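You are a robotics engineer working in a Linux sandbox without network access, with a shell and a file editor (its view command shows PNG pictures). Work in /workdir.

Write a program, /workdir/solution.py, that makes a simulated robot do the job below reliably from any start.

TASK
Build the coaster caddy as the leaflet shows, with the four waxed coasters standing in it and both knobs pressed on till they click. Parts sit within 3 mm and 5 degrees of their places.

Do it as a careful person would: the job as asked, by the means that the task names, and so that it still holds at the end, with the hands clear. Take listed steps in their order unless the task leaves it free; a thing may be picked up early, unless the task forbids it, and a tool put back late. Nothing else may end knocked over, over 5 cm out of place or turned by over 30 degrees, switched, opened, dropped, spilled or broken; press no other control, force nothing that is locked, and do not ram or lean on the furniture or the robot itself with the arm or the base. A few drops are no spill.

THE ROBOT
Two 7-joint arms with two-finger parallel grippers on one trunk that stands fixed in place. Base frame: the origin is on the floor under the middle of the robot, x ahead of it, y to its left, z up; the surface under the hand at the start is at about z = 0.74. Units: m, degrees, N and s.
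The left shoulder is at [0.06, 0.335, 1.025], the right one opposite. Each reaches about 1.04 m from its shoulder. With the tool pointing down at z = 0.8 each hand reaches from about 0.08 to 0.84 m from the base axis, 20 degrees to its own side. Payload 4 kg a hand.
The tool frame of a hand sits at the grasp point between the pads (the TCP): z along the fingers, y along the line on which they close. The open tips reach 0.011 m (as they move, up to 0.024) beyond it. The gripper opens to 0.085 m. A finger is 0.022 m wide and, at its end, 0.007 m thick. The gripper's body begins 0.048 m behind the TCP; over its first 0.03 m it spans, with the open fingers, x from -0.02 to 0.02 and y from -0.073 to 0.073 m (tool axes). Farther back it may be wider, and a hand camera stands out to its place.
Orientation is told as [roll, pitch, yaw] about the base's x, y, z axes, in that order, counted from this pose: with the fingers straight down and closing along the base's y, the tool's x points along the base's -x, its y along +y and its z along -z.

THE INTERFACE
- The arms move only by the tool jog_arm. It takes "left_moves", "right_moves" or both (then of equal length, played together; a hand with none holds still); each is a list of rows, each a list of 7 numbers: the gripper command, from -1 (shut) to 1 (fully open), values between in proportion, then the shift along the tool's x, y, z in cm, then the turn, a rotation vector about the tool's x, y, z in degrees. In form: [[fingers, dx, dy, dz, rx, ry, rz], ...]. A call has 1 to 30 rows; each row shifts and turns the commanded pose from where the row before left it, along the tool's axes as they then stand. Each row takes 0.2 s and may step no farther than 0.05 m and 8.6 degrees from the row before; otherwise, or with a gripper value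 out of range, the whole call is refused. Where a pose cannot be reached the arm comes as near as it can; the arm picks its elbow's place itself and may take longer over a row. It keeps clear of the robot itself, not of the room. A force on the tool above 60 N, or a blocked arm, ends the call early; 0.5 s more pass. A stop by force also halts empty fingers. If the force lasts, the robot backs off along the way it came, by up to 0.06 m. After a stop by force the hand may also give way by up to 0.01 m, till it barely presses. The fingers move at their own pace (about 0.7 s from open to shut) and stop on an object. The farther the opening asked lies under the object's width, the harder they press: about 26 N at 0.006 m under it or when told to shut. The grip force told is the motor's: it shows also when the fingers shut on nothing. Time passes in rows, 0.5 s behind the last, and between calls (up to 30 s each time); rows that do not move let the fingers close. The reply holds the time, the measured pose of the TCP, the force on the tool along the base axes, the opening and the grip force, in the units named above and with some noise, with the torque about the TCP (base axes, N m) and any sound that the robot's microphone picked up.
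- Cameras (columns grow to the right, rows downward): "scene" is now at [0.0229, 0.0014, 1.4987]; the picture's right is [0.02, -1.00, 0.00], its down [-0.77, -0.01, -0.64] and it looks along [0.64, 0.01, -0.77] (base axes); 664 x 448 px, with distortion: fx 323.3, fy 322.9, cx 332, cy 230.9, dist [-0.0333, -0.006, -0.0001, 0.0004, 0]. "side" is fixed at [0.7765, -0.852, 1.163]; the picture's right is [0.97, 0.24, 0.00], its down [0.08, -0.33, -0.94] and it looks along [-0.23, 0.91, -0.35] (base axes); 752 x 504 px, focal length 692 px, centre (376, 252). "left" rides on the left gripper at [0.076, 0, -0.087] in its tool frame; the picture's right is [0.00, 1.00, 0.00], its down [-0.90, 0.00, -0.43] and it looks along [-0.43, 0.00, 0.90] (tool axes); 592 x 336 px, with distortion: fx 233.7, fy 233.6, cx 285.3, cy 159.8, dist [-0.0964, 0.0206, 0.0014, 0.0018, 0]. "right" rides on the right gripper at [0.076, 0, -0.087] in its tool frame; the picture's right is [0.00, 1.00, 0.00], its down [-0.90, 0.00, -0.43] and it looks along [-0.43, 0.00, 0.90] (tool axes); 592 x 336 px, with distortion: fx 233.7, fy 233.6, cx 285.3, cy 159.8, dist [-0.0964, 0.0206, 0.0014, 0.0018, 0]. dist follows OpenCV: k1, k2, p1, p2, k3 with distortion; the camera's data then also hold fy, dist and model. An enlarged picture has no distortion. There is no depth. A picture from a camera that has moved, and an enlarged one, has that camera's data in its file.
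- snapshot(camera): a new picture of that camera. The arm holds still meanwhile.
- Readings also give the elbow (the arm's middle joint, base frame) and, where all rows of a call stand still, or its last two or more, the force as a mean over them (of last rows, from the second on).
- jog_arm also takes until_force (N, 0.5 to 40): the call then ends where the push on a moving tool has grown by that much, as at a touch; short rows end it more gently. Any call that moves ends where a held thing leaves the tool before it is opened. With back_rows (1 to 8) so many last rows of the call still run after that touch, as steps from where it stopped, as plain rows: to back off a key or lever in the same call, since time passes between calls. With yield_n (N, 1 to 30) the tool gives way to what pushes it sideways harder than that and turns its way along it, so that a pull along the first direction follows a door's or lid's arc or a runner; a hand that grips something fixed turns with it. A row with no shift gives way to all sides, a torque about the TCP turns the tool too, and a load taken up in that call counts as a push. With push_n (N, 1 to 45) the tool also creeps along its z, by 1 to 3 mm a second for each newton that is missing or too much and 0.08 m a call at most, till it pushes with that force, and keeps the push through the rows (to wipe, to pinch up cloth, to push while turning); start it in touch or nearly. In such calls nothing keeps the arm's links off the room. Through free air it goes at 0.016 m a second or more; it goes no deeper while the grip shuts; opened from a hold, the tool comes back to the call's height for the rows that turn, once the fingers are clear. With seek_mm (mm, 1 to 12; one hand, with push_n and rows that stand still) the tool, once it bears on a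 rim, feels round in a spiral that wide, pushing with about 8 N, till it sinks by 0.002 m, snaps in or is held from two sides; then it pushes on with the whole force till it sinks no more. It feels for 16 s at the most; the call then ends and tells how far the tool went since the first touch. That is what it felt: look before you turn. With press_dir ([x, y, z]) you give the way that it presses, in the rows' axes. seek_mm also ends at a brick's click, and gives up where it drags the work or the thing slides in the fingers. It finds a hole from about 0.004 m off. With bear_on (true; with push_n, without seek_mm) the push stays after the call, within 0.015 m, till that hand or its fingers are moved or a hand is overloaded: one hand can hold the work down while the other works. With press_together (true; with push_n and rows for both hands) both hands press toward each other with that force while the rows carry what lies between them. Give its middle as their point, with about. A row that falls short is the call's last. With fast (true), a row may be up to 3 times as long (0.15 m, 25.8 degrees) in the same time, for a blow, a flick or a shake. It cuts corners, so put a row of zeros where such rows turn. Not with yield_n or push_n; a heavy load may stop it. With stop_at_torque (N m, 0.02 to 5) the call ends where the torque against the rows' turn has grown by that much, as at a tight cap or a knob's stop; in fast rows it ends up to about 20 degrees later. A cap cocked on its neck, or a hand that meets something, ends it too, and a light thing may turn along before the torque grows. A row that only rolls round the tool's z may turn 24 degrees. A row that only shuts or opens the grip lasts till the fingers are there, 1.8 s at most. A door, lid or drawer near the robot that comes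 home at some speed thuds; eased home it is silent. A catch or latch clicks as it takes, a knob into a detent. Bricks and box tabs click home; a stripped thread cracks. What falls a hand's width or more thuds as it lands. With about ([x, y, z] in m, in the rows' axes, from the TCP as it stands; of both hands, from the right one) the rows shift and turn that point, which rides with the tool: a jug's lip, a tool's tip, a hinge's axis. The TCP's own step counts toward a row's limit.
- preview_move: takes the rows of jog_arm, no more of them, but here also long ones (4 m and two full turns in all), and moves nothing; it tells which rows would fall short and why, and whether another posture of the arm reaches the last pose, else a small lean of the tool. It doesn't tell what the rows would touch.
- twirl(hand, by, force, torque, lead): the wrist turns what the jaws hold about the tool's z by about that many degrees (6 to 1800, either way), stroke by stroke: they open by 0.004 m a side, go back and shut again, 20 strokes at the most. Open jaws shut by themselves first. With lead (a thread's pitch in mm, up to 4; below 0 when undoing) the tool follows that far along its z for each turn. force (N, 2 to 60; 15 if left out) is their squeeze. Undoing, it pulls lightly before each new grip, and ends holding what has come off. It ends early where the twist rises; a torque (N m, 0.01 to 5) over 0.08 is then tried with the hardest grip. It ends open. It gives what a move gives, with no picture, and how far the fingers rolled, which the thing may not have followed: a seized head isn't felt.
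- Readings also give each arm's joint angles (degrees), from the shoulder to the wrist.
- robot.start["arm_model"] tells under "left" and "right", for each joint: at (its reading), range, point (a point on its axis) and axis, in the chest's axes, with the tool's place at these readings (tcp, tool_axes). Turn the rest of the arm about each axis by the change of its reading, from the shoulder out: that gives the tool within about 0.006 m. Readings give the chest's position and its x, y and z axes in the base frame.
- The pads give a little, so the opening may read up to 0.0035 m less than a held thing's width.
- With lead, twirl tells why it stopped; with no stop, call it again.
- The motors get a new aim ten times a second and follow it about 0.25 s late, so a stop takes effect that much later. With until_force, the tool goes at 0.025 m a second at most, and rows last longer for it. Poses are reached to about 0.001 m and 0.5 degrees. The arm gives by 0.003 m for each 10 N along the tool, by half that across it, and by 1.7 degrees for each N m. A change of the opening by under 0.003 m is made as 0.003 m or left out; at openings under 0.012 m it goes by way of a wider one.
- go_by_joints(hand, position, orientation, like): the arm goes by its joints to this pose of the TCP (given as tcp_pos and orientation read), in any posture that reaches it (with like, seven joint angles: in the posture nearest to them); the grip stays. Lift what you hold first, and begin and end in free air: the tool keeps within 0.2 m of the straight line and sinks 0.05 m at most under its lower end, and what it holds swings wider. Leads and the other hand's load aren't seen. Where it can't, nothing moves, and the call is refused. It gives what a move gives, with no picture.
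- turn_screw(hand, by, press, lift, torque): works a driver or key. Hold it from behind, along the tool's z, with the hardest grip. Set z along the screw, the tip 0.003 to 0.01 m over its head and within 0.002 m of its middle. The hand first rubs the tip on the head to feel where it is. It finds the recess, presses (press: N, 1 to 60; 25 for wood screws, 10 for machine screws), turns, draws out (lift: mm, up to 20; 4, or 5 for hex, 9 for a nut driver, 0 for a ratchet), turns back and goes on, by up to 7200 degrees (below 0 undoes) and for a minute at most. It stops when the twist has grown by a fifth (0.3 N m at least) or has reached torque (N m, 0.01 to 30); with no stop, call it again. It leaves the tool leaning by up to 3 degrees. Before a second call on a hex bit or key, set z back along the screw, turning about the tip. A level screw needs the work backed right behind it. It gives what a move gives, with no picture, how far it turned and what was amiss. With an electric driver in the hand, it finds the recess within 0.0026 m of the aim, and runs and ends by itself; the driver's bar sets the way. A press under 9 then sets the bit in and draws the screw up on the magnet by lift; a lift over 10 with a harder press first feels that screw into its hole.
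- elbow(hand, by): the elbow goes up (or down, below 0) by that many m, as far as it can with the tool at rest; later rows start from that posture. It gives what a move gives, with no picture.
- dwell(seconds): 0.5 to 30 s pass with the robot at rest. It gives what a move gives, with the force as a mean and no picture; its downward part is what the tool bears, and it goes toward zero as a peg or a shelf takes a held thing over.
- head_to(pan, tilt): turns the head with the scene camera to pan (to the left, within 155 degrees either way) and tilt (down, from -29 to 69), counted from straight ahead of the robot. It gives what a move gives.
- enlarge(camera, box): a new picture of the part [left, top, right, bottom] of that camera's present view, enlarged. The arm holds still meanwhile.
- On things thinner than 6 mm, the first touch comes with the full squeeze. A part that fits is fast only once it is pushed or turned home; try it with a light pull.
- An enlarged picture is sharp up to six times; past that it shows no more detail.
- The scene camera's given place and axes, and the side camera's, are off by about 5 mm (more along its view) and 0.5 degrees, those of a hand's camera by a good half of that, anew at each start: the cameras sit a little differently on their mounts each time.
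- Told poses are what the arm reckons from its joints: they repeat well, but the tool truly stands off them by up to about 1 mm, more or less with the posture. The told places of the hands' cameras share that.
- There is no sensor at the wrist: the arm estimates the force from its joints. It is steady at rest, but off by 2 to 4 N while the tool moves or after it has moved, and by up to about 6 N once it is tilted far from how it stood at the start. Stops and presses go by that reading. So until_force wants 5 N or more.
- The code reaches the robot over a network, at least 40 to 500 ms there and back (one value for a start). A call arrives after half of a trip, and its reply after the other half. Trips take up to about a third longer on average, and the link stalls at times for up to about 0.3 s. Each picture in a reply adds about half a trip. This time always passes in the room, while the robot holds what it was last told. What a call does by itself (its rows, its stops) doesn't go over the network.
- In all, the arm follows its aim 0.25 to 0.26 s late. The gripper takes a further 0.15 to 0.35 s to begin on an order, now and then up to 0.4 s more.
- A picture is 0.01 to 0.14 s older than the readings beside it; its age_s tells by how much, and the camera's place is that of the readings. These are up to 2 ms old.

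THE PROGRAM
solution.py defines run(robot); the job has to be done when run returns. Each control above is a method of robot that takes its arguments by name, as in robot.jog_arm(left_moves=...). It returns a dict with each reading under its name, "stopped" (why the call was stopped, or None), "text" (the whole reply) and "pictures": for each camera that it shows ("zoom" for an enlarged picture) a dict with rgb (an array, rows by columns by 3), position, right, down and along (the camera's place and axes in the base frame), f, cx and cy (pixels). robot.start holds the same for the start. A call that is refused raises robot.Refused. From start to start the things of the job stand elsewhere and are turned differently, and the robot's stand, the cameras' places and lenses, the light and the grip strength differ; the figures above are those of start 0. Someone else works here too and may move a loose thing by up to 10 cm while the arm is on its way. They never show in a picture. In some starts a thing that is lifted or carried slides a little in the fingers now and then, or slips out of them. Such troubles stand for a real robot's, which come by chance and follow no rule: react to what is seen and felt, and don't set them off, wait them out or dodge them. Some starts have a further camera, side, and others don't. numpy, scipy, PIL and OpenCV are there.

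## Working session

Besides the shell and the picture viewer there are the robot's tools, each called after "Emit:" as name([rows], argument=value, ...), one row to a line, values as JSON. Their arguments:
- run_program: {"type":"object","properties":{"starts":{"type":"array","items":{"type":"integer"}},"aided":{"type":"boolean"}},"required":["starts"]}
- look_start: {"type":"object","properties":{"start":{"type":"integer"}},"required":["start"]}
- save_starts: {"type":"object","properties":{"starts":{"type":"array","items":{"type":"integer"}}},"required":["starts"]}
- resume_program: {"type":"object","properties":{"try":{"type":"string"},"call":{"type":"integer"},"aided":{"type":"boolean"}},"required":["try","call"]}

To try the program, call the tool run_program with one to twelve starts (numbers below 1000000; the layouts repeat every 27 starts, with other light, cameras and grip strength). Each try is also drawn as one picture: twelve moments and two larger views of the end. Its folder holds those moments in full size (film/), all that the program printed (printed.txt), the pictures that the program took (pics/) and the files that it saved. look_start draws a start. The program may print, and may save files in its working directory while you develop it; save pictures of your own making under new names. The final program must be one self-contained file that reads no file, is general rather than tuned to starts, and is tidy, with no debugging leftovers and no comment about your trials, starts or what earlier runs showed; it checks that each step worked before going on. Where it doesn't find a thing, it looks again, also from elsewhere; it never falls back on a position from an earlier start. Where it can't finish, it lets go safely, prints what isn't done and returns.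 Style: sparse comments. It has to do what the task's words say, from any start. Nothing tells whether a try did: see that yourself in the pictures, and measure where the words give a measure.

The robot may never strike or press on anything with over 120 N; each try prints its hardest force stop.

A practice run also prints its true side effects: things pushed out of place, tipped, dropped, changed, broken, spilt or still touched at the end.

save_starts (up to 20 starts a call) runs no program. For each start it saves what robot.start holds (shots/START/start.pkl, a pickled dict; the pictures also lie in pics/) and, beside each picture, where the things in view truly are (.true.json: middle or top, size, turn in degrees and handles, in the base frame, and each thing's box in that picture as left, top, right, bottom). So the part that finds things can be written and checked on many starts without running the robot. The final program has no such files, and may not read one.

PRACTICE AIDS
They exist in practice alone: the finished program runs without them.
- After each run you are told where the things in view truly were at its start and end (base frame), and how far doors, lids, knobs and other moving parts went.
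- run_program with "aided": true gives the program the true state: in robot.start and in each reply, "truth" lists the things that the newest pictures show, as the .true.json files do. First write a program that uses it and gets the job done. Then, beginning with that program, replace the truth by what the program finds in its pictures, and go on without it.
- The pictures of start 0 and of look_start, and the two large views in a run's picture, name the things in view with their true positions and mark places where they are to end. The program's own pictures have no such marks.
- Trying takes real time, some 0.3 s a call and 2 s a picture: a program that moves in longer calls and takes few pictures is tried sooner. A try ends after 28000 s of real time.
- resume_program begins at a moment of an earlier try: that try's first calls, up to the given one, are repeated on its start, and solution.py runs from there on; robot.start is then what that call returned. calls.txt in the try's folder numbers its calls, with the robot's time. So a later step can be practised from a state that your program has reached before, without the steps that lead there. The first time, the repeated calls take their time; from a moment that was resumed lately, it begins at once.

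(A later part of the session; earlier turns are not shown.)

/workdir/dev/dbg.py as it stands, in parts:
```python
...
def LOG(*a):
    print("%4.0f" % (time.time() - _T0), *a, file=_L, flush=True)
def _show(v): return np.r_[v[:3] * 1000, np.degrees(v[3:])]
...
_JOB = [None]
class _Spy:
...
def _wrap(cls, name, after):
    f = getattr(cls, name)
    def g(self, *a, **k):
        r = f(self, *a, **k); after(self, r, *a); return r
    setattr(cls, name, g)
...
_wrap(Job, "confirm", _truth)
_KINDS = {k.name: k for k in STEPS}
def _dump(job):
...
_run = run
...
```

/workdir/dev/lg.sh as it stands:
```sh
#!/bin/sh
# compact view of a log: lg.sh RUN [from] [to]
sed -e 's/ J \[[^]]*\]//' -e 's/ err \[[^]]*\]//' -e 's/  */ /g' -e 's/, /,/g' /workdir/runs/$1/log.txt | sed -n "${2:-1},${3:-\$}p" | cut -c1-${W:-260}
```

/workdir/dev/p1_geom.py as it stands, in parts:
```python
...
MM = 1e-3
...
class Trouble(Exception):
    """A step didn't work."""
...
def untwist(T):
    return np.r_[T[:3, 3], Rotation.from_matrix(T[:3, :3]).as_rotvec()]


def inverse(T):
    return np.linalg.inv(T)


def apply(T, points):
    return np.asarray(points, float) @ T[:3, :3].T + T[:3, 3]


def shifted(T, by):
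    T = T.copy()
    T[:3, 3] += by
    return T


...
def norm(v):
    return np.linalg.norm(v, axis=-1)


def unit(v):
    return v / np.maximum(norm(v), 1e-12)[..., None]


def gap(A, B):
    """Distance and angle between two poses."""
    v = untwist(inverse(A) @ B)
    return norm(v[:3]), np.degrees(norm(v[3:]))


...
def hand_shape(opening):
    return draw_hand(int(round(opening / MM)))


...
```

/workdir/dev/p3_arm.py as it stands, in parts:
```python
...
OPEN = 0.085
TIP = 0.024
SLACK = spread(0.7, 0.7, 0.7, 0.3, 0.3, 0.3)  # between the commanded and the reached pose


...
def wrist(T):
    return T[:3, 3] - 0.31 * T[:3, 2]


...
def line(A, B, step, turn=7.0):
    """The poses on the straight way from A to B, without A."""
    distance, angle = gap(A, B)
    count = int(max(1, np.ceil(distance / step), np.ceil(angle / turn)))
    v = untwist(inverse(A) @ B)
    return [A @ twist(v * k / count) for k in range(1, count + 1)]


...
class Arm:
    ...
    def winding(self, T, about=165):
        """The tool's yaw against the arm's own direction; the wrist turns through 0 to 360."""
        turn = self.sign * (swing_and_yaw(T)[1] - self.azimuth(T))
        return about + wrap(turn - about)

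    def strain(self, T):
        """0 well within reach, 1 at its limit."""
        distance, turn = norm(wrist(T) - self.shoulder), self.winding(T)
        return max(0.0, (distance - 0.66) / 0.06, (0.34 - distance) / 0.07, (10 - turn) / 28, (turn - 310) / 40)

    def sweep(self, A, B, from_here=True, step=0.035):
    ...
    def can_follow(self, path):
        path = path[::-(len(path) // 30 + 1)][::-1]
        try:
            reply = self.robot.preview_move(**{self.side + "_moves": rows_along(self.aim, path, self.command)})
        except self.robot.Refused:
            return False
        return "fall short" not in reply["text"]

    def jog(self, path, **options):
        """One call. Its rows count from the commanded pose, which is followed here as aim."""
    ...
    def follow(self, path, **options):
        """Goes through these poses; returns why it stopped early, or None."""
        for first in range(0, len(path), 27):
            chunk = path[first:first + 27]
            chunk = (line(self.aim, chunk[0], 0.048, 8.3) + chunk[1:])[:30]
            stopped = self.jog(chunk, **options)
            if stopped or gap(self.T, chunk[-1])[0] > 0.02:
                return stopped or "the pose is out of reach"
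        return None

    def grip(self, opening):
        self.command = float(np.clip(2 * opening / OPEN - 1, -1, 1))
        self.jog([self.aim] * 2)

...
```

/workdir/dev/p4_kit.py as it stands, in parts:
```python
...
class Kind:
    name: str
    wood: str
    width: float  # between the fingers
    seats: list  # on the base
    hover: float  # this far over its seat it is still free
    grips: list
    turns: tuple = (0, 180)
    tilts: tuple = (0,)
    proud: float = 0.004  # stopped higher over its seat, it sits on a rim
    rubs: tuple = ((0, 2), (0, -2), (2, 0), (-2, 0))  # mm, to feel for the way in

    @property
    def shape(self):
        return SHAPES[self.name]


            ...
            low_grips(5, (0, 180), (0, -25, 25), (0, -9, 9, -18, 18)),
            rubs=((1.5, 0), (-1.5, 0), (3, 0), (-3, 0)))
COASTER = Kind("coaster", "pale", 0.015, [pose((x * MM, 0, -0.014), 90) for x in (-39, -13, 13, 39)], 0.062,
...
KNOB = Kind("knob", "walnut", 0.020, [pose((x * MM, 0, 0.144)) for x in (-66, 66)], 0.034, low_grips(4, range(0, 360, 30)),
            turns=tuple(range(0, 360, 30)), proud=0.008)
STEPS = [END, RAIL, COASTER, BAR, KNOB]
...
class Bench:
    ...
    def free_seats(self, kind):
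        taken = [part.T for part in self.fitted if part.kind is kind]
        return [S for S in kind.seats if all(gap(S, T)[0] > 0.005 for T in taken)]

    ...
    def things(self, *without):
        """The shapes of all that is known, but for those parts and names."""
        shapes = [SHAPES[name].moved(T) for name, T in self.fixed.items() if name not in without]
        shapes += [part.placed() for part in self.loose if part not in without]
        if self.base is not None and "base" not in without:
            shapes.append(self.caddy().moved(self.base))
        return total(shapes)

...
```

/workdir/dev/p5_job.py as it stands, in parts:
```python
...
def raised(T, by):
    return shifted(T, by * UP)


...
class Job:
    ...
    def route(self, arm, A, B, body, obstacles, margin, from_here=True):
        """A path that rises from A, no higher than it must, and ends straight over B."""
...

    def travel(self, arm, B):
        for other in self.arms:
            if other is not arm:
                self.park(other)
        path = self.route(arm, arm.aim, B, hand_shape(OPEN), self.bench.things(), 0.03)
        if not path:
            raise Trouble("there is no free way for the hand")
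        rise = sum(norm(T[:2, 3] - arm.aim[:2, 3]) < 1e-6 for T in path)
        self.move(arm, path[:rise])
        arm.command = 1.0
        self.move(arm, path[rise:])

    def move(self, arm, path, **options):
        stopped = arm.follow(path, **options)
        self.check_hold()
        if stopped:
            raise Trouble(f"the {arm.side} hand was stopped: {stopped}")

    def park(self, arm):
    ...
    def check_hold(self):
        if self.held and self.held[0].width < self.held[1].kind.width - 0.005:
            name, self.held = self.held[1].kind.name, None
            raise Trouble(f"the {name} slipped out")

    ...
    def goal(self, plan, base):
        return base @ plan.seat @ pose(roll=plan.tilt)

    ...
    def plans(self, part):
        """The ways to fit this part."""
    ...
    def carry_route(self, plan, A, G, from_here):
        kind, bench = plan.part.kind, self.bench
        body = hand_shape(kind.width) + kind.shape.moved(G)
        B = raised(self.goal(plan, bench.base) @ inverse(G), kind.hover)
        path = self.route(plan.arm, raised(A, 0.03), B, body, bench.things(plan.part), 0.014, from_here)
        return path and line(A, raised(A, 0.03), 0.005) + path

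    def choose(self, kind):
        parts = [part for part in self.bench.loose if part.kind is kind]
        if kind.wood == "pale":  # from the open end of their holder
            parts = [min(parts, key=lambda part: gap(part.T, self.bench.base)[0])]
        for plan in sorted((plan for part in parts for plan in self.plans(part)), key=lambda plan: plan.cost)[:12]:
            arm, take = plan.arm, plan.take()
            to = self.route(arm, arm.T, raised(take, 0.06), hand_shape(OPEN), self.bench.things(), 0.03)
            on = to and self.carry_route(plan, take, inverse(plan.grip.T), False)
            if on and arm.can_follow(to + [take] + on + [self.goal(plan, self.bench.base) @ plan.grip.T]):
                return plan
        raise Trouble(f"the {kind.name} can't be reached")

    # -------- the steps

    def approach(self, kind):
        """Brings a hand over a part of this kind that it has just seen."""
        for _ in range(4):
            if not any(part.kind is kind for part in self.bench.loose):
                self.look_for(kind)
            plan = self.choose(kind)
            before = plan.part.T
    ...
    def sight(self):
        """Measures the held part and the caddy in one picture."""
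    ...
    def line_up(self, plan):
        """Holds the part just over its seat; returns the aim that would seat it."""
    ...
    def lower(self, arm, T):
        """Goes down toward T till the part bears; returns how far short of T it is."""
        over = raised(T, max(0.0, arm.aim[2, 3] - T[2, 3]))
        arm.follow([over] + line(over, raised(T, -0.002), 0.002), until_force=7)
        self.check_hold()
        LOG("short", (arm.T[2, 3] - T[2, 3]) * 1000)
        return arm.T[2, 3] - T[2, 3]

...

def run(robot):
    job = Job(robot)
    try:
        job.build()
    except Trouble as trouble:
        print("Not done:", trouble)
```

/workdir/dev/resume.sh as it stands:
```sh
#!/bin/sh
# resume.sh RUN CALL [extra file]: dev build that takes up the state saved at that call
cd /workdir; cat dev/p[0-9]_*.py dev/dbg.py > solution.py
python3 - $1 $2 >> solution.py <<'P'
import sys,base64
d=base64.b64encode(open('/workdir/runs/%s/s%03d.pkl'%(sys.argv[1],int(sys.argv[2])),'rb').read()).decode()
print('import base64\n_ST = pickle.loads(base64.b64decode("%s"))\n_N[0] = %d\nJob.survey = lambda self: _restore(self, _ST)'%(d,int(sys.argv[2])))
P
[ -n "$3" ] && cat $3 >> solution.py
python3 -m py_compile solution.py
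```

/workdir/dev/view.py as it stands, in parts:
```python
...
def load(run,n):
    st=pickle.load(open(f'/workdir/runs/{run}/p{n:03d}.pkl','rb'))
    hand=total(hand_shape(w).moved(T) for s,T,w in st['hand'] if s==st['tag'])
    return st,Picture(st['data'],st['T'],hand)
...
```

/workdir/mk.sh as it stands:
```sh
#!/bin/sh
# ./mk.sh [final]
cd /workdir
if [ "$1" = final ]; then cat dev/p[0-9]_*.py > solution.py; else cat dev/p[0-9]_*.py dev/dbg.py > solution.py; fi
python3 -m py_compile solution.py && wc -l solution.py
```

View /workdir/runs/017_start3/film.png

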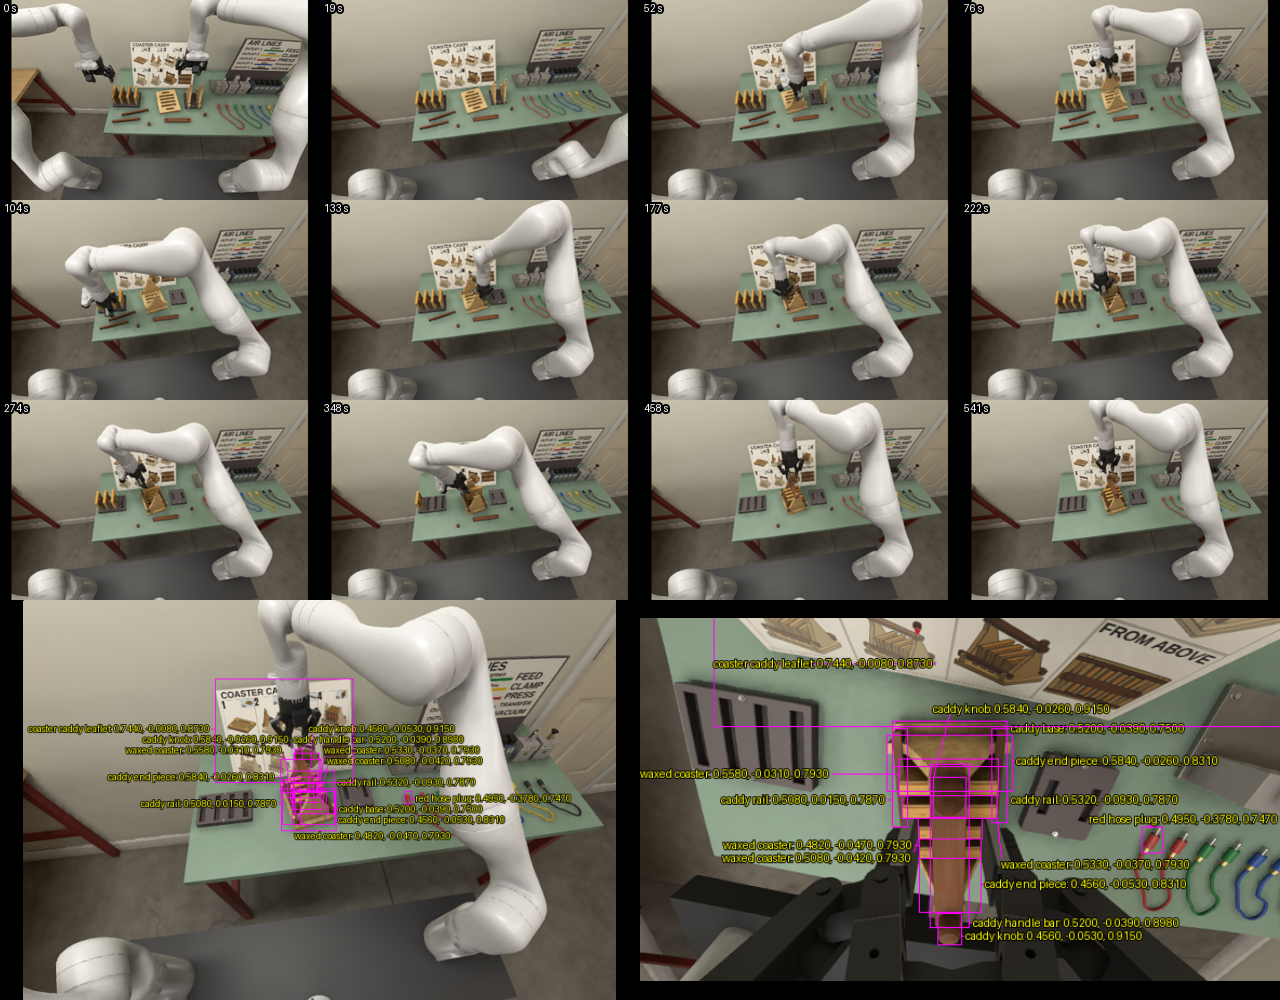

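```bash
cd /workdir; W=420 dev/lg.sh 017_start3 | grep "#25[2-5] \|#27[2-5] \|#8[2-9] \|#9[0-9] \|#10[0-9] \|#11[0-3] \|#19[01] " | sed 's/stopped in row.*//'; W=420 dev/lg.sh 017_start3 | grep -A12 "fit confirm" | grep "true\|confirm" | sed -n 9,30p
```

```text
 169 #82 t165 r 26 [0.5174,0.0128,0.902] [-0.3,-11.9,-168.9] F [0.5,-2.3,0.2] w 0.0099 
 172 #84 snapshot right
 173 #85 t167 r 2 [0.5179,0.0147,0.9024] [-0.2,-11.8,-168.8] F [0.2,-3.1,0.0] w 0.0099 
 177 #86 t170 r 12 {'until_force': 8} [0.5171,0.0147,0.845] [0.0,-11.3,-169.3] F [1.3,0.2,2.0] w 0.0099 
 179 #88 snapshot right
 180 #89 t173 r 5 [0.5152,0.0141,0.8395] [0.2,-10.9,-169.4] F [1.1,-0.5,1.8] w 0.0099 
 184 #90 t177 r 17 {'until_force': 7} [0.5163,0.0151,0.8207] [0.2,-11.1,-169.3] F [-0.4,-1.5,2.5] w 0.0099 STOP 
 186 #91 t178 r 5 [0.5169,0.0157,0.82] [0.0,-10.9,-169.0] F [-1.3,-1.2,4.9] w 0.0099 
 188 #92 t180 r 7 {'until_force': 7} [0.5188,0.0161,0.8144] [0.0,-10.7,-169.0] F [0.0,-1.7,1.7] w 0.0099 STOP 
 192 #93 t183 r 10 [0.5155,0.0154,0.8147] [0.0,-10.3,-169.0] F [2.7,-1.7,6.2] w 0.0099 
 194 #94 t185 r 5 {'until_force': 7} [0.5157,0.0158,0.8145] [0.2,-10.2,-169.0] F [0.1,-2.1,0.6] w 0.0099 STOP 
 196 #95 t187 r 8 [0.5194,0.0167,0.8142] [-0.1,-10.3,-169.0] F [-2.4,-3.5,5.2] w 0.0099 
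 198 #96 t188 r 4 {'until_force': 7} [0.5197,0.0167,0.8147] [-0.3,-10.6,-169.0] F [-1.6,-3.2,1.8] w 0.0099 STOP 
 202 #97 t192 r 15 [0.5149,0.0158,0.8145] [0.0,-10.4,-169.3] F [3.5,-1.2,5.4] w 0.0099 
 204 #98 t194 r 5 {'until_force': 7} [0.5133,0.0153,0.8148] [-0.3,-10.6,-169.3] F [3.3,-0.2,2.4] w 0.0099 STOP 
 207 #99 t196 r 8 [0.5143,0.0152,0.8459] [0.6,-11.3,-169.0] F [0.4,-1.6,-0.1] w 0.0099 
 209 #101 snapshot right
 211 #102 t199 r 6 [0.5084,0.0126,0.8386] [0.3,-12.4,-168.0] F [-0.6,-1.4,1.6] w 0.0099 
 214 #103 t202 r 17 {'until_force': 7} [0.5099,0.0151,0.8282] [-0.1,-11.9,-167.9] F [-0.7,-1.8,1.1] w 0.0099 STOP 
 215 #104 t203 r 4 [0.5106,0.0148,0.8278] [0.1,-11.8,-167.8] F [0.0,-0.9,4.5] w 0.0099 
 217 #105 t205 r 11 {'until_force': 7} [0.5104,0.0139,0.8229] [0.4,-12.0,-167.8] F [2.3,-1.1,3.3] w 0.0099 STOP 
 219 #106 t207 r 6 [0.5081,0.0135,0.8194] [0.0,-12.8,-168.2] F [0.9,-0.5,1.8] w 0.0099 
 221 #107 t209 r 7 {'until_force': 7} [0.5088,0.0134,0.816] [0.0,-12.9,-168.2] F [1.6,-0.1,1.2] w 0.0099 STOP 
 225 #108 t212 r 10 [0.5112,0.0146,0.8157] [0.3,-12.5,-168.1] F [-0.9,-1.9,5.9] w 0.0099 
 228 #109 t213 r 5 {'until_force': 7} [0.5119,0.015,0.8155] [0.2,-12.2,-167.8] F [0.9,-0.3,-0.4] w 0.0099 STOP 
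 232 #110 t216 r 12 [0.5067,0.0139,0.8123] [-0.1,-11.4,-168.0] F [1.3,-1.1,0.0] w 0.0099 
 234 #111 t218 r 4 {'until_force': 7} [0.5073,0.0142,0.8085] [0.2,-12.0,-168.1] F [1.4,-0.6,1.2] w 0.0099 
 236 #112 t219 r 2 [0.5071,0.0141,0.8082] [0.2,-12.0,-168.1] F [0.9,-0.9,1.1] w 0.022 
 238 #113 t222 r 9 [0.5068,0.0142,0.8785] [0.2,-12.0,-168.1] F [0.6,-1.4,1.6] w 0.022 
 390 #190 preview left hand would fall short: row 14,15,16,17,18,19,20,21,22,23,24,25,26 (row 14: the arm would meet the other arm; short by 0.006 m and 6.0 degrees; 
 391 #191 preview left hand would fall short: row 21,22,23,24,25 (row 21: the arm would meet the other arm; short by 0.025 m and 5.0 degrees; another posture of the arm reach
 516 #252 t492 r 17 {'until_force': 7} [0.4539,-0.0534,0.9398] [-0.1,0.0,-167.7] F [-0.6,-1.6,1.0] w 0.02 STOP 
 520 #253 t495 r 15 {'push_n': 30,'press_dir': [-2.710505431213761e-20,0.0017453283658983086,0.9999984769132876]} [0.4566,-0.0522,0.9279] [-0.3,0.9,-167.8] F [-1.3,-2.8,28.6] w 0.0197 heard: snap
 522 #254 t497 r 2 [0.4575,-0.0526,0.9281] [-0.2,0.8,-167.8] F [0.0,-0.1,2.0] w 0.0316 
 523 #255 t499 r 9 [0.4537,-0.053,0.9827] [0.1,0.2,-167.8] F [-0.5,-0.1,0.9] w 0.0316 
 559 #272 t533 r 16 {'until_force': 7} [0.5818,-0.0264,0.9329] [0.0,0.1,-168.1] F [0.3,-1.6,4.6] w 0.02 
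 564 #273 t537 r 15 {'push_n': 30,'press_dir': [-0.0017453283658983088,0.0,0.9999984769132876]} [0.585,-0.0253,0.928] [-0.3,1.2,-168.2] F [-0.1,-3.3,30.9] w 0.02 heard: snap
 566 #274 t539 r 2 [0.5858,-0.0257,0.9271] [-0.2,1.1,-168.2] F [1.2,-0.7,0.6] w 0.0319 
 567 #275 t541 r 9 [0.5827,-0.0263,0.9749] [-0.1,0.0,-168.2] F [-0.2,-2.4,0.9] w 0.0319 
 148 true caddy base [ 1.4 0.9 -10. ] yaw 179.9 tilt 0
 148 true caddy end piece [-64.9 0.6 71. ] yaw 179.9 tilt 0
 148 true caddy rail [ 0.7 -55. 27. ] yaw 179.9 tilt 0
 148 true caddy end piece [67.5 0.2 71. ] yaw -0.1 tilt 0
 242 fit confirm sup 0.98 n 90 chg [-0.07 -0.42 -0.52 0.08 0.07 -0.38] (505.2 13.5 775.5 | [ 0.1 0.1 11.9])
 242 true caddy base [ 1.1 -0.5 -10. ] yaw 179.7 tilt 0
 242 true caddy end piece [-65.4 -0.3 71. ] yaw -179.3 tilt 0
 242 true caddy rail [ 1.5 -54.8 27. ] yaw 179.7 tilt 0
 242 true caddy end piece [66.6 -0.4 71. ] yaw 0.7 tilt 0
 242 true caddy rail [-0.3 54.1 27. ] yaw 179.7 tilt 0
 293 fit confirm sup 0.91 n 77 chg [-0.22 0.06 -0.53 -0.01 0.02 -0.16] (556.0 -32.6 745.5 | [ -0. 0. -77.7])
 293 true caddy base [ 0.3 1.2 -10. ] yaw 179.5 tilt 0
 293 true waxed coaster [39.4 1.8 33. ] yaw -89.5 tilt 90
 293 true caddy end piece [-66.2 1.6 71. ] yaw -179.5 tilt 0
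 293 true caddy rail [ 0.6 -53.1 27. ] yaw 179.5 tilt 0
 293 true caddy end piece [65.9 1. 71. ] yaw 0.5 tilt 0
 293 true caddy rail [-0.9 55.8 27. ] yaw 179.5 tilt 0
 341 fit confirm sup 0.96 n 97 chg [-0.24 0.07 0.41 -0.23 0.12 -0.41] (531.7 -38.4 746.4 | [ -0.2 0.1 -78.1])
 341 true caddy base [ 0.3 1.3 -10. ] yaw 179.7 tilt 0
 341 true waxed coaster [14.5 0.3 33. ] yaw -90.3 tilt 90
 341 true waxed coaster [39.4 2. 33. ] yaw -90.3 tilt 90
 341 true caddy end piece [-66.1 1.4 71. ] yaw -179.3 tilt 0
```

```bash
cd /workdir; grep STATE runs/017_start3/log.txt | tr '\n' ' '; echo; dev/lg.sh 017_start5 | grep "PLAN\|short\|confirm" | cut -c1-150; cat > tmp/e2.py <<'E'
def _trials(self, plan):
    arm, kind = plan.arm, plan.part.kind
    rng = np.random.default_rng(1)
    for trial in range(10):
        T0 = self.line_up(plan); b0 = self.bench.base
        X = self.bench.base[:3, 0]
        e = rng.uniform(-2, 2)
        T = shifted(T0, X * e * MM)
        shorts = [self.lower(arm, T)]
        for x in (4.5, -4.5, 6, -6):
            if shorts[-1] > 0.002:
                pressed = raised(arm.aim, -0.003)
                B = raised(shifted(T, X * x * MM), pressed[2, 3] - T[2, 3])
                self.move(arm, [pressed] + line(pressed, B, 0.0007))
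                shorts.append(self.lower(arm, raised(arm.aim, T[2, 3] - arm.aim[2, 3])))
        self.move(arm, line(arm.aim, raised(arm.aim, kind.hover + T[2, 3] - arm.aim[2, 3]), 0.004))
        self.sight()
        LOG("TRIAL e %.1f" % e, np.array(shorts) * 1000, "base moved", _show(untwist(inverse(b0) @ self.bench.base)))
    raise Trouble("end of trials")
Job.insert = _trials
E
dev/resume.sh 017_start3 49 tmp/e2.py
```

```text
  17 STATE at call 5   58 STATE at call 27   94 STATE at call 49  148 STATE at call 72  242 STATE at call 116  293 STATE at call 141  341 STATE at call 165  385 STATE at call 189  436 STATE at call 214  487 STATE at call 239  526 STATE at call 258 
 19 PLAN end piece right cost 0.45 part (423.7 -320.6 760.0 | [0. 0. 0.1]) grip (0.0 0.0 123.0 | [ 0. 0. 180.]) rock 0 seat (-66.0 0.0 0.0 | [ 0. 0. -
 49 short 0.41336895851262767
 55 fit confirm sup 0.91 n 100 chg [-0.09 0.22 -2.17 -0.17 -0.92 -0.03] (430.5 -242.8 757.8 | [-0.2 -0.9 0.6])
 55 PLAN end piece right cost 0.19 part (436.2 -386.6 760.0 | [ 0. 0. -0.2]) grip (0.0 0.0 123.0 | [ 0. 0. 180.]) rock 0 seat (66.0 0.0 0.0 | [ 0. 0. 
 91 short 0.23931328306669997
 96 fit confirm sup 0.90 n 103 chg [ 0.55 -0.16 -0.4 0.1 -0.69 -0.23] (429.9 -109.7 759.6 | [ 0.1 -0.7 -0. ])
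 98 PLAN rail right cost 1.21 part (306.5 104.3 740.0 | [ 0. 0. 84.2]) grip (-25.0 0.0 29.0 | [ 0. 0. 180.]) rock 0 seat (0.0 55.0 16.0 | [0. 0. 0.]) 
 132 short 6.859665079100852
 134 short 6.659665079100763
 141 short 1.2596650791008024
 147 fit confirm sup 0.99 n 82 chg [ 0.01 -0.13 0.68 0.01 -0.12 -0.07] (373.5 -177.4 776.7 | [ 0. -0.1 90.3])
 149 PLAN rail right cost 0.25 part (236.3 75.3 740.0 | [ 0. 0. 89.5]) grip (0.0 0.0 29.0 | [ 0. 0. 180.]) rock 0 seat (0.0 -55.0 16.0 | [0. 0. 0.]) 0
 186 short 9.383636958278041
 189 short 7.083636958278072
 194 short 6.283636958278049
 198 short -1.3163630417220018
 204 fit confirm sup 0.98 n 88 chg [ 0.37 -0.05 -1.17 -0. 0.36 -0.32] (484.0 -173.5 774.8 | [-0. 0.4 90.1])
 206 PLAN coaster right cost 2.05 part (434.8 11.3 745.0 | [ 0. 0. -0.3]) grip (43.2 -0.0 102.6 | [ 0. -20. 180.]) rock 0 seat (39.0 0.0 -14.0 | [ 0. 
 245 short 11.66263359547759
 249 short 12.462633595477502
 254 short 11.5626335954776
 260 short -0.43736640452241016
 266 fit confirm sup 0.92 n 76 chg [ 0.11 -0.16 -1.9 -0.13 -0.04 -0.08] (428.3 -134.4 744.1 | [-0.1 -0. -0. ])
 268 PLAN coaster right cost 4.05 part (435.0 57.3 745.0 | [ 0. 0. -0.3]) grip (43.2 -0.0 102.6 | [ 0. -20. 180.]) rock 0 seat (13.0 0.0 -14.0 | [ 0. 
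 283 #144 t270 r 22 [0.4789,0.0561,1.0458] [0.0,-20.0,180.0] F [1.6,0.3,-0.7] w 0.0149 right hand out of reach,approached as far as the arm can: row 1
```

Emit:
resume_program(try="017_start3", call=49, aided=true)

```text
start 3: the program ran to its end; ended at 346 s after 138 calls; force stops 0; side effects: caddy rail0 is still touched; picture: runs/018_start3/film.png
truly, at the start (base frame, m): caddy base middle [0.526, -0.04, 0.75], turned -169.0 degrees; waxed coaster middle [0.535, 0.299, 0.792], turned 0.0 degrees; waxed coaster middle [0.535, 0.253, 0.792], turned 0.0 degrees; waxed coaster middle [0.535, 0.207, 0.792], turned 0.0 degrees; waxed coaster middle [0.535, 0.161, 0.792], turned 0.0 degrees; caddy end piece middle [0.535, -0.173, 0.83], turned -90.0 degrees; caddy rail middle [0.379, 0.212, 0.751], turned -82.0 degrees; caddy end piece middle [0.535, -0.237, 0.83], turned -90.0 degrees; caddy rail middle [0.436, 0.165, 0.751], turned -76.0 degrees; caddy handle bar middle [0.388, -0.1, 0.746], turned 91.0 degrees; caddy knob middle [0.43, -0.276, 0.751], turned 85.0 degrees; caddy knob middle [0.359, 0.073, 0.751], turned 94.0 degrees; coaster caddy leaflet middle [0.744, -0.008, 0.873], turned -90.0 degrees; red hose plug middle [0.495, -0.378, 0.747], turned -90.0 degrees; red hose plug middle [0.495, -0.432, 0.747], turned -90.0 degrees; red trainer hose middle [0.403, -0.443, 0.744]
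truly, at the end (base frame, m): caddy base middle [0.53, -0.041, 0.75], turned -169.0 degrees; waxed coaster middle [0.535, 0.299, 0.792], turned 0.0 degrees; waxed coaster middle [0.535, 0.253, 0.792], turned 0.0 degrees; waxed coaster middle [0.535, 0.207, 0.792], turned 0.0 degrees; waxed coaster middle [0.535, 0.161, 0.792], turned 0.0 degrees; caddy end piece middle [0.465, -0.054, 0.831], turned -169.0 degrees; caddy rail middle [0.542, -0.095, 0.825], turned -169.0 degrees; caddy end piece middle [0.595, -0.029, 0.831], turned 11.0 degrees; caddy rail middle [0.436, 0.165, 0.751], turned -76.0 degrees; caddy handle bar middle [0.388, -0.1, 0.746], turned 91.0 degrees; caddy knob middle [0.43, -0.276, 0.751], turned 85.0 degrees; caddy knob middle [0.359, 0.073, 0.751], turned 94.0 degrees; coaster caddy leaflet middle [0.744, -0.008, 0.873], turned -90.0 degrees; red hose plug middle [0.495, -0.378, 0.747], turned -90.0 degrees; red hose plug middle [0.495, -0.432, 0.747], turned -90.0 degrees; red trainer hose middle [0.403, -0.443, 0.744]
Not done: end of trials
```

```bash
cd /workdir; dev/lg.sh 018_start3 | grep "TRIAL\|TROUBLE\|sight"  | cut -c1-150
```

```text
 119 fit sight sup 0.97 n 62 chg [ 0.96 0.21 0.12 -0.01 0.03 0.05] (513.0 -98.7 961.6 | [-89.9 0.2 11.4])
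 128 fit sight sup 0.98 n 62 chg [ 0.57 0.26 0. 0. -0.02 -0.03] (511.6 -98.9 828.8 | [-90.1 -0.2 10.9])
 141 fit sight sup 0.95 n 62 chg [ 0.1 0.01 -0.09 0.01 -0.01 -0.29] (514.2 -97.5 825.3 | [-90. 0.5 11.3])
 141 TRIAL e 0.0 [ 2.02 -0.88] base moved [0.87 0.4 0. 0. 0. 0.33]
 144 fit sight sup 0.95 n 62 chg [-0.1 -0. -0.02 0. -0.02 -0.08] (514.0 -97.5 825.4 | [-90. 0.7 11.3])
 164 fit sight sup 0.95 n 62 chg [ 0.3 0.01 -0. -0. -0.03 -0.89] (507.9 -99.1 828.8 | [-89.9 -0.5 11.8])
 164 TRIAL e 1.8 [10.04 6.14 0.34] base moved [-2.76 -0.67 0. 0. 0. 0.03]
 166 fit sight sup 0.95 n 62 chg [-0.29 -0.06 0.01 -0. 0. -0.3 ] (507.4 -99.2 829.0 | [-89.9 0.1 11.8])
 184 fit sight sup 1.00 n 61 chg [-0.7 -0.09 0.04 0. 0.06 0.17] (503.2 -100.9 829.6 | [-89.9 1.7 11.7])
 184 TRIAL e -1.4 [ 6.07 5.57 -1.23] base moved [-3.74 0.19 0. 0. 0. -0.07]
 186 fit sight sup 1.00 n 61 chg [-0.2 0.01 0.02 0.01 0.02 -0.08] (503.8 -100.9 829.5 | [-89.9 1.4 11.8])
 220 fit sight sup 0.97 n 63 chg [-1.85 -0.26 -0.02 -0.01 -0.02 1.23] (501.6 -101.3 827.6 | [-90.1 3. 11.2])
 220 TRIAL e 1.8 [ 6.95 6.65 3.75 3.75 -0.75] base moved [-2.49 -0.74 0. 0. 0. -0.68]
 222 fit sight sup 0.95 n 63 chg [-0.23 0.03 -0.01 -0.01 -0.01 -0.06] (503.3 -100.9 827.4 | [-90.1 1.7 11.2])
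 243 fit sight sup 0.95 n 63 chg [-0. 0.06 0. 0. -0.01 -0.3 ] (500.2 -101.6 828.8 | [-89.8 0.5 10.7])
 243 TRIAL e -0.8 [ 5.3 5.5 -1.9] base moved [-2.38 -0.41 0. 0. 0. -0.45]
 245 fit sight sup 0.95 n 63 chg [-0.15 0.04 -0. 0. -0. -0.11] (500.1 -101.6 829.0 | [-89.8 0.7 10.7])
 263 fit sight sup 0.95 n 63 chg [-0.2 0.03 -0.01 -0.01 0. -0.1 ] (497.1 -102.4 828.6 | [-89.9 0.6 10.3])
 263 TRIAL e -0.3 [ 5.57 5.67 -2.13] base moved [-1.91 -0.41 0. 0. 0. -0.5 ]
 265 fit sight sup 0.97 n 63 chg [-0.18 0.04 0. 0. 0. -0.09] (497.1 -102.4 828.6 | [-89.9 0.6 10.3])
 287 fit sight sup 0.95 n 63 chg [ 0.22 0.12 -0.02 0.01 -0.02 -0.34] (507.3 -100.8 828.3 | [-90.3 1. 9.8])
 287 TRIAL e 1.3 [ 6.16 6.06 5.86 -1.54] base moved [-2.26 -0.56 0. 0. 0. 0.21]
 289 fit sight sup 0.95 n 64 chg [-0.13 0.05 -0. 0.01 -0. -0.03] (506.9 -100.8 828.5 | [-90.3 1.3 9.8])
 293 fit sight sup 0.97 n 64 chg [-0.58 -0.06 0.02 -0.01 0.01 0.25] (498.0 -103.0 828.7 | [-90.3 1.6 10.4])
 328 fit sight sup 0.98 n 64 chg [-0.04 0.01 0.02 0.01 0. -0.21] (491.9 -104.4 828.6 | [-90.2 1.1 10.7])
 328 TRIAL e -0.4 [5.78 5.48 5.28 5.58 5.38] base moved [11.4 -0.36 0. 0. 0. -0.15]
 330 fit sight sup 0.98 n 64 chg [-0.09 0.01 0. 0. 0. -0.14] (492.0 -104.4 828.7 | [-90.2 1.2 10.7])
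 333 fit sight sup 0.97 n 64 chg [ 0.32 0.11 -0.05 -0.01 -0.02 -0.35] (511.1 -101.0 828.7 | [-90.2 0.9 10.7])
 364 fit sight sup 0.94 n 64 chg [ 0.11 0.02 -0.01 0. -0.01 -0.39] (516.9 -99.9 828.2 | [-89.9 1.6 10.7])
 365 TRIAL e 0.2 [ 5.1 5.2 5.2 -2.6] base moved [ 6.72 -0.03 0. 0. 0. 0.47]
 367 fit sight sup 0.97 n 64 chg [-0.16 -0.02 0.01 -0.01 0.01 -0.1 ] (516.6 -100.0 828.3 | [-89.9 1.9 10.7])
 376 fit sight sup 0.95 n 64 chg [-0.15 -0.03 -0. 0. 0.01 -0.12] (516.4 -100.0 828.3 | [-89.9 2. 11.1])
 376 TRIAL e -1.9 [-3.14] base moved [ 0.12 -0.13 0. 0. 0. 0.06]
 376 TROUBLE end of trials
```

```bash
cd /workdir; cat > tmp/e2.py <<'E'
def _trials(self, plan):
    arm, kind = plan.arm, plan.part.kind
    rng = np.random.default_rng(1)
    def lower(T):
        over = raised(T, max(0.0, arm.aim[2, 3] + 0.002 - T[2, 3]))
        up = raised(arm.aim, over[2, 3] - arm.aim[2, 3])
        arm.follow([up, over, over] + line(over, raised(T, -0.002), 0.002), until_force=9)
        return arm.T[2, 3] - T[2, 3]
    for trial in range(12):
        T0 = self.line_up(plan); b0 = self.bench.base
        X = self.bench.base[:3, 0]
        e = rng.uniform(-1.5, 1.5)
        T = shifted(T0, X * e * MM)
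        shorts = [lower(T)]
        for x in (0.8, -0.8, 1.6, -1.6, 2.4, -2.4, 0.4, -0.4, 1.2, -1.2, 2, -2):
            if shorts[-1] > 0.002:
                shorts.append(lower(shifted(T, X * x * MM)))
        self.move(arm, line(arm.aim, raised(arm.aim, kind.hover + T[2, 3] - arm.aim[2, 3]), 0.004))
        self.sight()
        LOG("TRIAL e %.1f" % e, np.round(np.array(shorts) * 1000, 1), "base moved", _show(untwist(inverse(b0) @ self.bench.base))[[0,1,5]])
    raise Trouble("end of trials")
Job.insert = _trials
E
dev/resume.sh 017_start3 49 tmp/e2.py
```

```text
(no output)
```

Emit:
resume_program(try="017_start3", call=49, aided=true)

```text
start 3: the program ran to its end; ended at 390 s after 154 calls; force stops 0; side effects: caddy rail0 is still touched; picture: runs/019_start3/film.png
truly, at the start (base frame, m): caddy base middle [0.526, -0.04, 0.75], turned -169.0 degrees; waxed coaster middle [0.535, 0.299, 0.792], turned 0.0 degrees; waxed coaster middle [0.535, 0.253, 0.792], turned 0.0 degrees; waxed coaster middle [0.535, 0.207, 0.792], turned 0.0 degrees; waxed coaster middle [0.535, 0.161, 0.792], turned 0.0 degrees; caddy end piece middle [0.535, -0.173, 0.83], turned -90.0 degrees; caddy rail middle [0.379, 0.212, 0.751], turned -82.0 degrees; caddy end piece middle [0.535, -0.237, 0.83], turned -90.0 degrees; caddy rail middle [0.436, 0.165, 0.751], turned -76.0 degrees; caddy handle bar middle [0.388, -0.1, 0.746], turned 91.0 degrees; caddy knob middle [0.43, -0.276, 0.751], turned 85.0 degrees; caddy knob middle [0.359, 0.073, 0.751], turned 94.0 degrees; coaster caddy leaflet middle [0.744, -0.008, 0.873], turned -90.0 degrees; red hose plug middle [0.495, -0.378, 0.747], turned -90.0 degrees; red hose plug middle [0.495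, -0.432, 0.747], turned -90.0 degrees; red trainer hose middle [0.403, -0.443, 0.744]
truly, at the end (base frame, m): caddy base middle [0.525, -0.042, 0.75], turned -169.0 degrees; waxed coaster middle [0.535, 0.299, 0.792], turned 0.0 degrees; waxed coaster middle [0.535, 0.253, 0.792], turned 0.0 degrees; waxed coaster middle [0.535, 0.207, 0.792], turned 0.0 degrees; waxed coaster middle [0.535, 0.161, 0.792], turned 0.0 degrees; caddy end piece middle [0.46, -0.054, 0.831], turned -169.0 degrees; caddy rail middle [0.537, -0.096, 0.826], turned -169.0 degrees; caddy end piece middle [0.59, -0.029, 0.831], turned 11.0 degrees; caddy rail middle [0.436, 0.165, 0.751], turned -76.0 degrees; caddy handle bar middle [0.388, -0.1, 0.746], turned 91.0 degrees; caddy knob middle [0.43, -0.276, 0.751], turned 85.0 degrees; caddy knob middle [0.359, 0.073, 0.751], turned 94.0 degrees; coaster caddy leaflet middle [0.744, -0.008, 0.873], turned -90.0 degrees; red hose plug middle [0.495, -0.378, 0.747], turned -90.0 degrees; red hose plug middle [0.495, -0.432, 0.747], turned -90.0 degrees; red trainer hose middle [0.403, -0.443, 0.744]
Not done: end of trials
```

```bash
cd /workdir; dev/lg.sh 019_start3 | grep "TRIAL\|TROUBLE"  | cut -c1-150
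```

```text
 50 TRIAL e 0.0 [7.2 1.6] base moved [ 0.04 -0.05 -0.09]
 67 TRIAL e 1.4 [ 6.8 -1.1] base moved [-0.14 0.26 0.04]
 107 TRIAL e -1.1 [ 6.9 5.2 4.2 3.8 4.3 3.6 4.2 3.7 3.8 4.1 -0.6] base moved [-3.14 -0.78 -0.29]
 154 TRIAL e 1.3 [ 6.2 6.2 6.3 6.3 6.2 6.3 6.2 6.2 6.3 6.3 6.3 6.1 -2. ] base moved [ 0.21 -0.39 0.15]
 172 TRIAL e -0.6 [ 5.7 5.5 -2.3] base moved [ 0.15 -0.46 -0.01]
 192 TRIAL e -0.2 [ 5.9 6. 6.1 5.9 -1.5] base moved [0.16 0.56 0.02]
 221 TRIAL e 1.0 [ 5.8 5.8 5.7 5.8 6. 5.8 -2.2] base moved [ 0.31 -0.43 0.2 ]
 243 TRIAL e -0.3 [ 6.1 5.8 -1.9] base moved [-0.4 -0.27 0.21]
 260 TRIAL e 0.1 [ 5.5 5.7 -1.9] base moved [ 0.19 -0.03 -0.04]
 275 TRIAL e -1.4 [-2.1] base moved [ 0. 0.12 -0.03]
 322 TRIAL e 0.8 [5.8 6. 5.9 5.7 2.9 2.8 3.2 2.6 2.8 3. 0.2] base moved [ 0.9 -0.21 -0.29]
 355 TRIAL e 0.1 [9.2 3.8 3.7 3.8 3.7 3.8 1. ] base moved [ 0.12 -0.09 0.04]
 355 TROUBLE end of trials
```

```bash
cd /workdir
python3 - <<'E'
import pickle,numpy as np
s=pickle.load(open('/workdir/shots/3/start.pkl','rb'))
print([k for k in s]); m=s['arm_model']['right']; print(m if not isinstance(m,dict) else {k:v for k,v in m.items()})
E
grep -n "def lower" -A32 dev/p5_job.py | head -50
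```

```text
['stopped', 'text', 'clock', 'left_tcp_pos', 'left_orientation', 'left_force', 'left_moment', 'left_gripper_width', 'left_grip_force', 'left_joint angles', 'left_elbow', 'right_tcp_pos', 'right_orientation', 'right_force', 'right_moment', 'right_gripper_width', 'right_grip_force', 'right_joint angles', 'right_elbow', 'chest position', 'chest axes', 'head pan, tilt', 'pictures', 'arm_model']
{'at': [-0.42, 33.91, -40.08, 75.95, 21.43, 77.66, 140.81], 'range': [[-175.0, 175.0], [-126.0, 126.0], [-175.0, 175.0], [2.0, 145.0], [-175.0, 175.0], [-117.0, 117.0], [-175.0, 175.0]], 'point': [[0.06, -0.33, -0.1284], [0.06, -0.3354, 0.0], [0.1773, -0.3426, 0.1746], [0.2913, -0.3386, 0.3515], [0.4455, -0.2046, 0.3095], [0.5254, -0.1389, 0.287], [0.5252, -0.1384, 0.1195]], 'axis': [[0.0, 0.0, 1.0], [0.0073, 1.0, 0.0], [-0.5578, 0.0041, -0.83], [-0.5287, 0.7691, 0.3592], [-0.7561, -0.619, 0.2125], [-0.6331, 0.774, 0.0023], [0.0005, -0.0026, 1.0]], 'slides': [False, False, False, False, False, False, False], 'tcp': [0.5252, -0.138, -0.0225], 'tool_axes': [[-1.0, -0.0016, 0.0005], [-0.0016, 1.0, 0.0026], [-0.0005, 0.0026, -1.0]]}
255:    def lower(self, arm, T):
256-        """Goes down toward T till the part bears; returns how far short of T it is."""
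257-        over = raised(T, max(0.0, arm.aim[2, 3] - T[2, 3]))
258-        arm.follow([over] + line(over, raised(T, -0.002), 0.002), until_force=7)
259-        self.check_hold()
260-        LOG("short", (arm.T[2, 3] - T[2, 3]) * 1000)
261-        return arm.T[2, 3] - T[2, 3]
262-
263-    def insert(self, plan):
264-        arm, kind = plan.arm, plan.part.kind
265-        for _ in range(3):
266-            T = self.line_up(plan)
267-            short = self.lower(arm, T)
268-            for x, y in kind.rubs:
269-                if short > kind.proud:
270-                    aside = shifted(T, (self.bench.base @ plan.seat)[:3, :2] @ (x * MM, y * MM))
271-                    pressed = raised(arm.aim, -0.003)
272-                    self.move(arm, [pressed] + line(pressed, raised(aside, pressed[2, 3] - T[2, 3]), 0.0005))
273-                    short = self.lower(arm, aside)
274-            if short <= kind.proud:
275-                if kind is KNOB:
276-                    arm.jog([arm.aim] * 15, push_n=30, press_dir=(-UP @ arm.T[:3, :3]).tolist())
277-                    LOG("short", (arm.T[2, 3] - T[2, 3]) * 1000)
278-                return
279-            self.move(arm, line(arm.aim, raised(T, kind.hover), 0.004))
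280-        raise Trouble(f"the {kind.name} didn't go home")
281-
282-    def let_go(self, plan):
283-        arm, part, _ = self.held
284-        self.held = None
285-        arm.grip(part.kind.width + (0.005 if part.kind is COASTER else 0.012))
286-        part.T = plan.seat
287-        self.bench.fitted.append(part)
```

```bash
cd /workdir; python3 - <<'E'
p='dev/p3_arm.py'; s=open(p).read()
s=s.replace('''        distance, turn = norm(wrist(T) - self.shoulder), self.winding(T)
        return max(0.0, (distance - 0.66) / 0.06, (0.34 - distance) / 0.07, (10 - turn) / 28, (turn - 310) / 40)
''','''        reach = wrist(T) - self.shoulder
        distance, turn = norm(reach), self.winding(T)
        bend = np.arccos(np.clip((distance ** 2 + FOREARM ** 2 - UPPER_ARM ** 2) / (2 * distance * FOREARM), -1, 1))
        rise = np.arcsin(reach[2] / distance) - bend
        fold = np.degrees(np.arccos(np.r_[unit(reach[:2]) * np.cos(rise), np.sin(rise)] @ T[:3, 2]))
        return max(0.0, (distance - 0.67) / 0.055, (0.34 - distance) / 0.07, (10 - turn) / 28, (turn - 310) / 40, (fold - 98) / 16)
''')
s=s.replace("TIP = 0.024\n","TIP = 0.024\nUPPER_ARM, FOREARM = 0.421, 0.314\n")
s=s.replace('''            stopped = self.jog(chunk, **options)
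            if stopped or gap(self.T, chunk[-1])[0] > 0.02:
                return stopped or "the pose is out of reach"
''','''            stopped = self.jog(chunk, **options)
            if stopped or "out of reach" in self.reply["text"]:
                return stopped or "the pose is out of reach"
''')
open(p,'w').write(s)

p='dev/p4_kit.py'; s=open(p).read()
s=s.replace('''    rubs: tuple = ((0, 2), (0, -2), (2, 0), (-2, 0))  # mm, to feel for the way in
''','''    pecks: tuple = ((0, 1.6), (0, -1.6), (1.6, 0), (-1.6, 0), (1.5, 1.5), (-1.5, -1.5), (1.5, -1.5), (-1.5, 1.5))  # mm
''')
s=s.replace("rubs=((1.5, 0), (-1.5, 0), (3, 0), (-3, 0)))","proud=0.0018, pecks=tuple((x * side, 0) for x in (0.8, 1.6, 0.4, 1.2, 2.3) for side in (1, -1)))")
s=s.replace(", proud=0.008)",")")
open(p,'w').write(s)

p='dev/p5_job.py'; s=open(p).read()
a=s.index('    def lower(self'); b=s.index('    def let_go')
s=s[:a]+'''    def lower(self, arm, T, force=9):
        """Goes over T and down till the part bears; returns how far short of T it is."""
        up = raised(arm.aim, 0.002)
        over = raised(T, up[2, 3] - T[2, 3])
        arm.follow([up, over, over] + line(over, raised(T, -0.002), 0.002), until_force=force)
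        self.check_hold()
        LOG("short %.1f" % ((arm.T[2, 3] - T[2, 3]) * 1000))
        return arm.T[2, 3] - T[2, 3]

    def insert(self, plan):
        arm, kind = plan.arm, plan.part.kind
        for _ in range(3):
            T = self.line_up(plan)
            axes = (self.bench.base @ plan.seat)[:3, :2] * MM
            if any(self.lower(arm, shifted(T, axes @ peck)) < kind.proud for peck in ((0, 0), *kind.pecks)):
                if kind is KNOB:
                    self.press(arm)
                return
            self.move(arm, line(arm.aim, raised(T, kind.hover), 0.004))
        raise Trouble(f"the {kind.name} didn't go home")

    def press(self, arm):
        for force in (12, 22, 30):
            if "snap" not in arm.reply["text"]:
                arm.follow(line(arm.aim, raised(arm.aim, -0.0004 * force), 0.001), until_force=force)
        return "snap" in arm.reply["text"]

'''+s[b:]
a=s.index('        for plan in sorted((plan for part in parts'); b=s.index('    # -------- the steps')
s=s[:a]+'''        routed = []
        for plan in sorted((plan for part in parts for plan in self.plans(part)), key=lambda plan: plan.cost)[:20]:
            if len(routed) >= 3 and plan.cost > min(other.cost for other, _ in routed):
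                break
            on = self.carry_route(plan, plan.take(), inverse(plan.grip.T), False)
            if on:
                plan.cost += 2 * max(map(plan.arm.strain, on)) ** 2
                routed.append((plan, on))
        for plan, on in sorted(routed, key=lambda pair: pair[0].cost):
            arm, take = plan.arm, plan.take()
            self.make_way(arm)
            to = self.route(arm, arm.aim, raised(take, 0.06), hand_shape(OPEN), self.bench.things(), 0.03)
            if to and arm.can_follow(to + [take] + on + [self.goal(plan, self.bench.base) @ plan.grip.T]):
                return plan
        raise Trouble(f"the {kind.name} can't be reached")

'''+s[b:]
s=s.replace('''    def travel(self, arm, B):
        for other in self.arms:
            if other is not arm:
                self.park(other)
''','''    def make_way(self, arm):
        for other in self.arms:
            if other is not arm:
                self.park(other)

    def travel(self, arm, B):
        self.make_way(arm)
''')
open(p,'w').write(s)
p='dev/dbg.py'; s=open(p).read()
s=s.replace('''_KINDS =''','''def _held_truth(s, r, *a):
    arm, part, G = s.held
    mid = {"end piece": 0.071, "rail": 0.011, "coaster": 0.0475, "handle bar": 0.006, "knob": 0.011}[part.kind.name]
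    c = apply(arm.T @ G, (0, 0, mid))
    ts = [t for t in s.robot.truth or [] if part.kind.name in t["name"]]
    if ts:
        t = min(ts, key=lambda t: norm(t["centre"] - c))
        LOG("      HELD true-believed", np.round((t["centre"] - c) @ (arm.T @ G)[:3, :3] * 1000, 1), "tilt", t["tilt"])
_wrap(Job, "sight", _held_truth)
_KINDS =''')
s=s.replace('''def run(robot):
    _run(_Spy(robot))''','''def run(robot):
    spy = _Spy(robot)
    _run(spy)
    if _JOB[0].bench.free_seats(KNOB) and spy.truth:
        for cam in ("left", "right", "scene"):
            r = spy.snapshot(camera=cam)
            LOG("FINAL", cam, [(t["name"], t["centre"], t.get("yaw"), t.get("tilt")) for t in r["truth"] if "caddy" in t["name"] or "waxed" in t["name"]])''')
open(p,'w').write(s)
E
./mk.sh
```

```text
1364 solution.py
```

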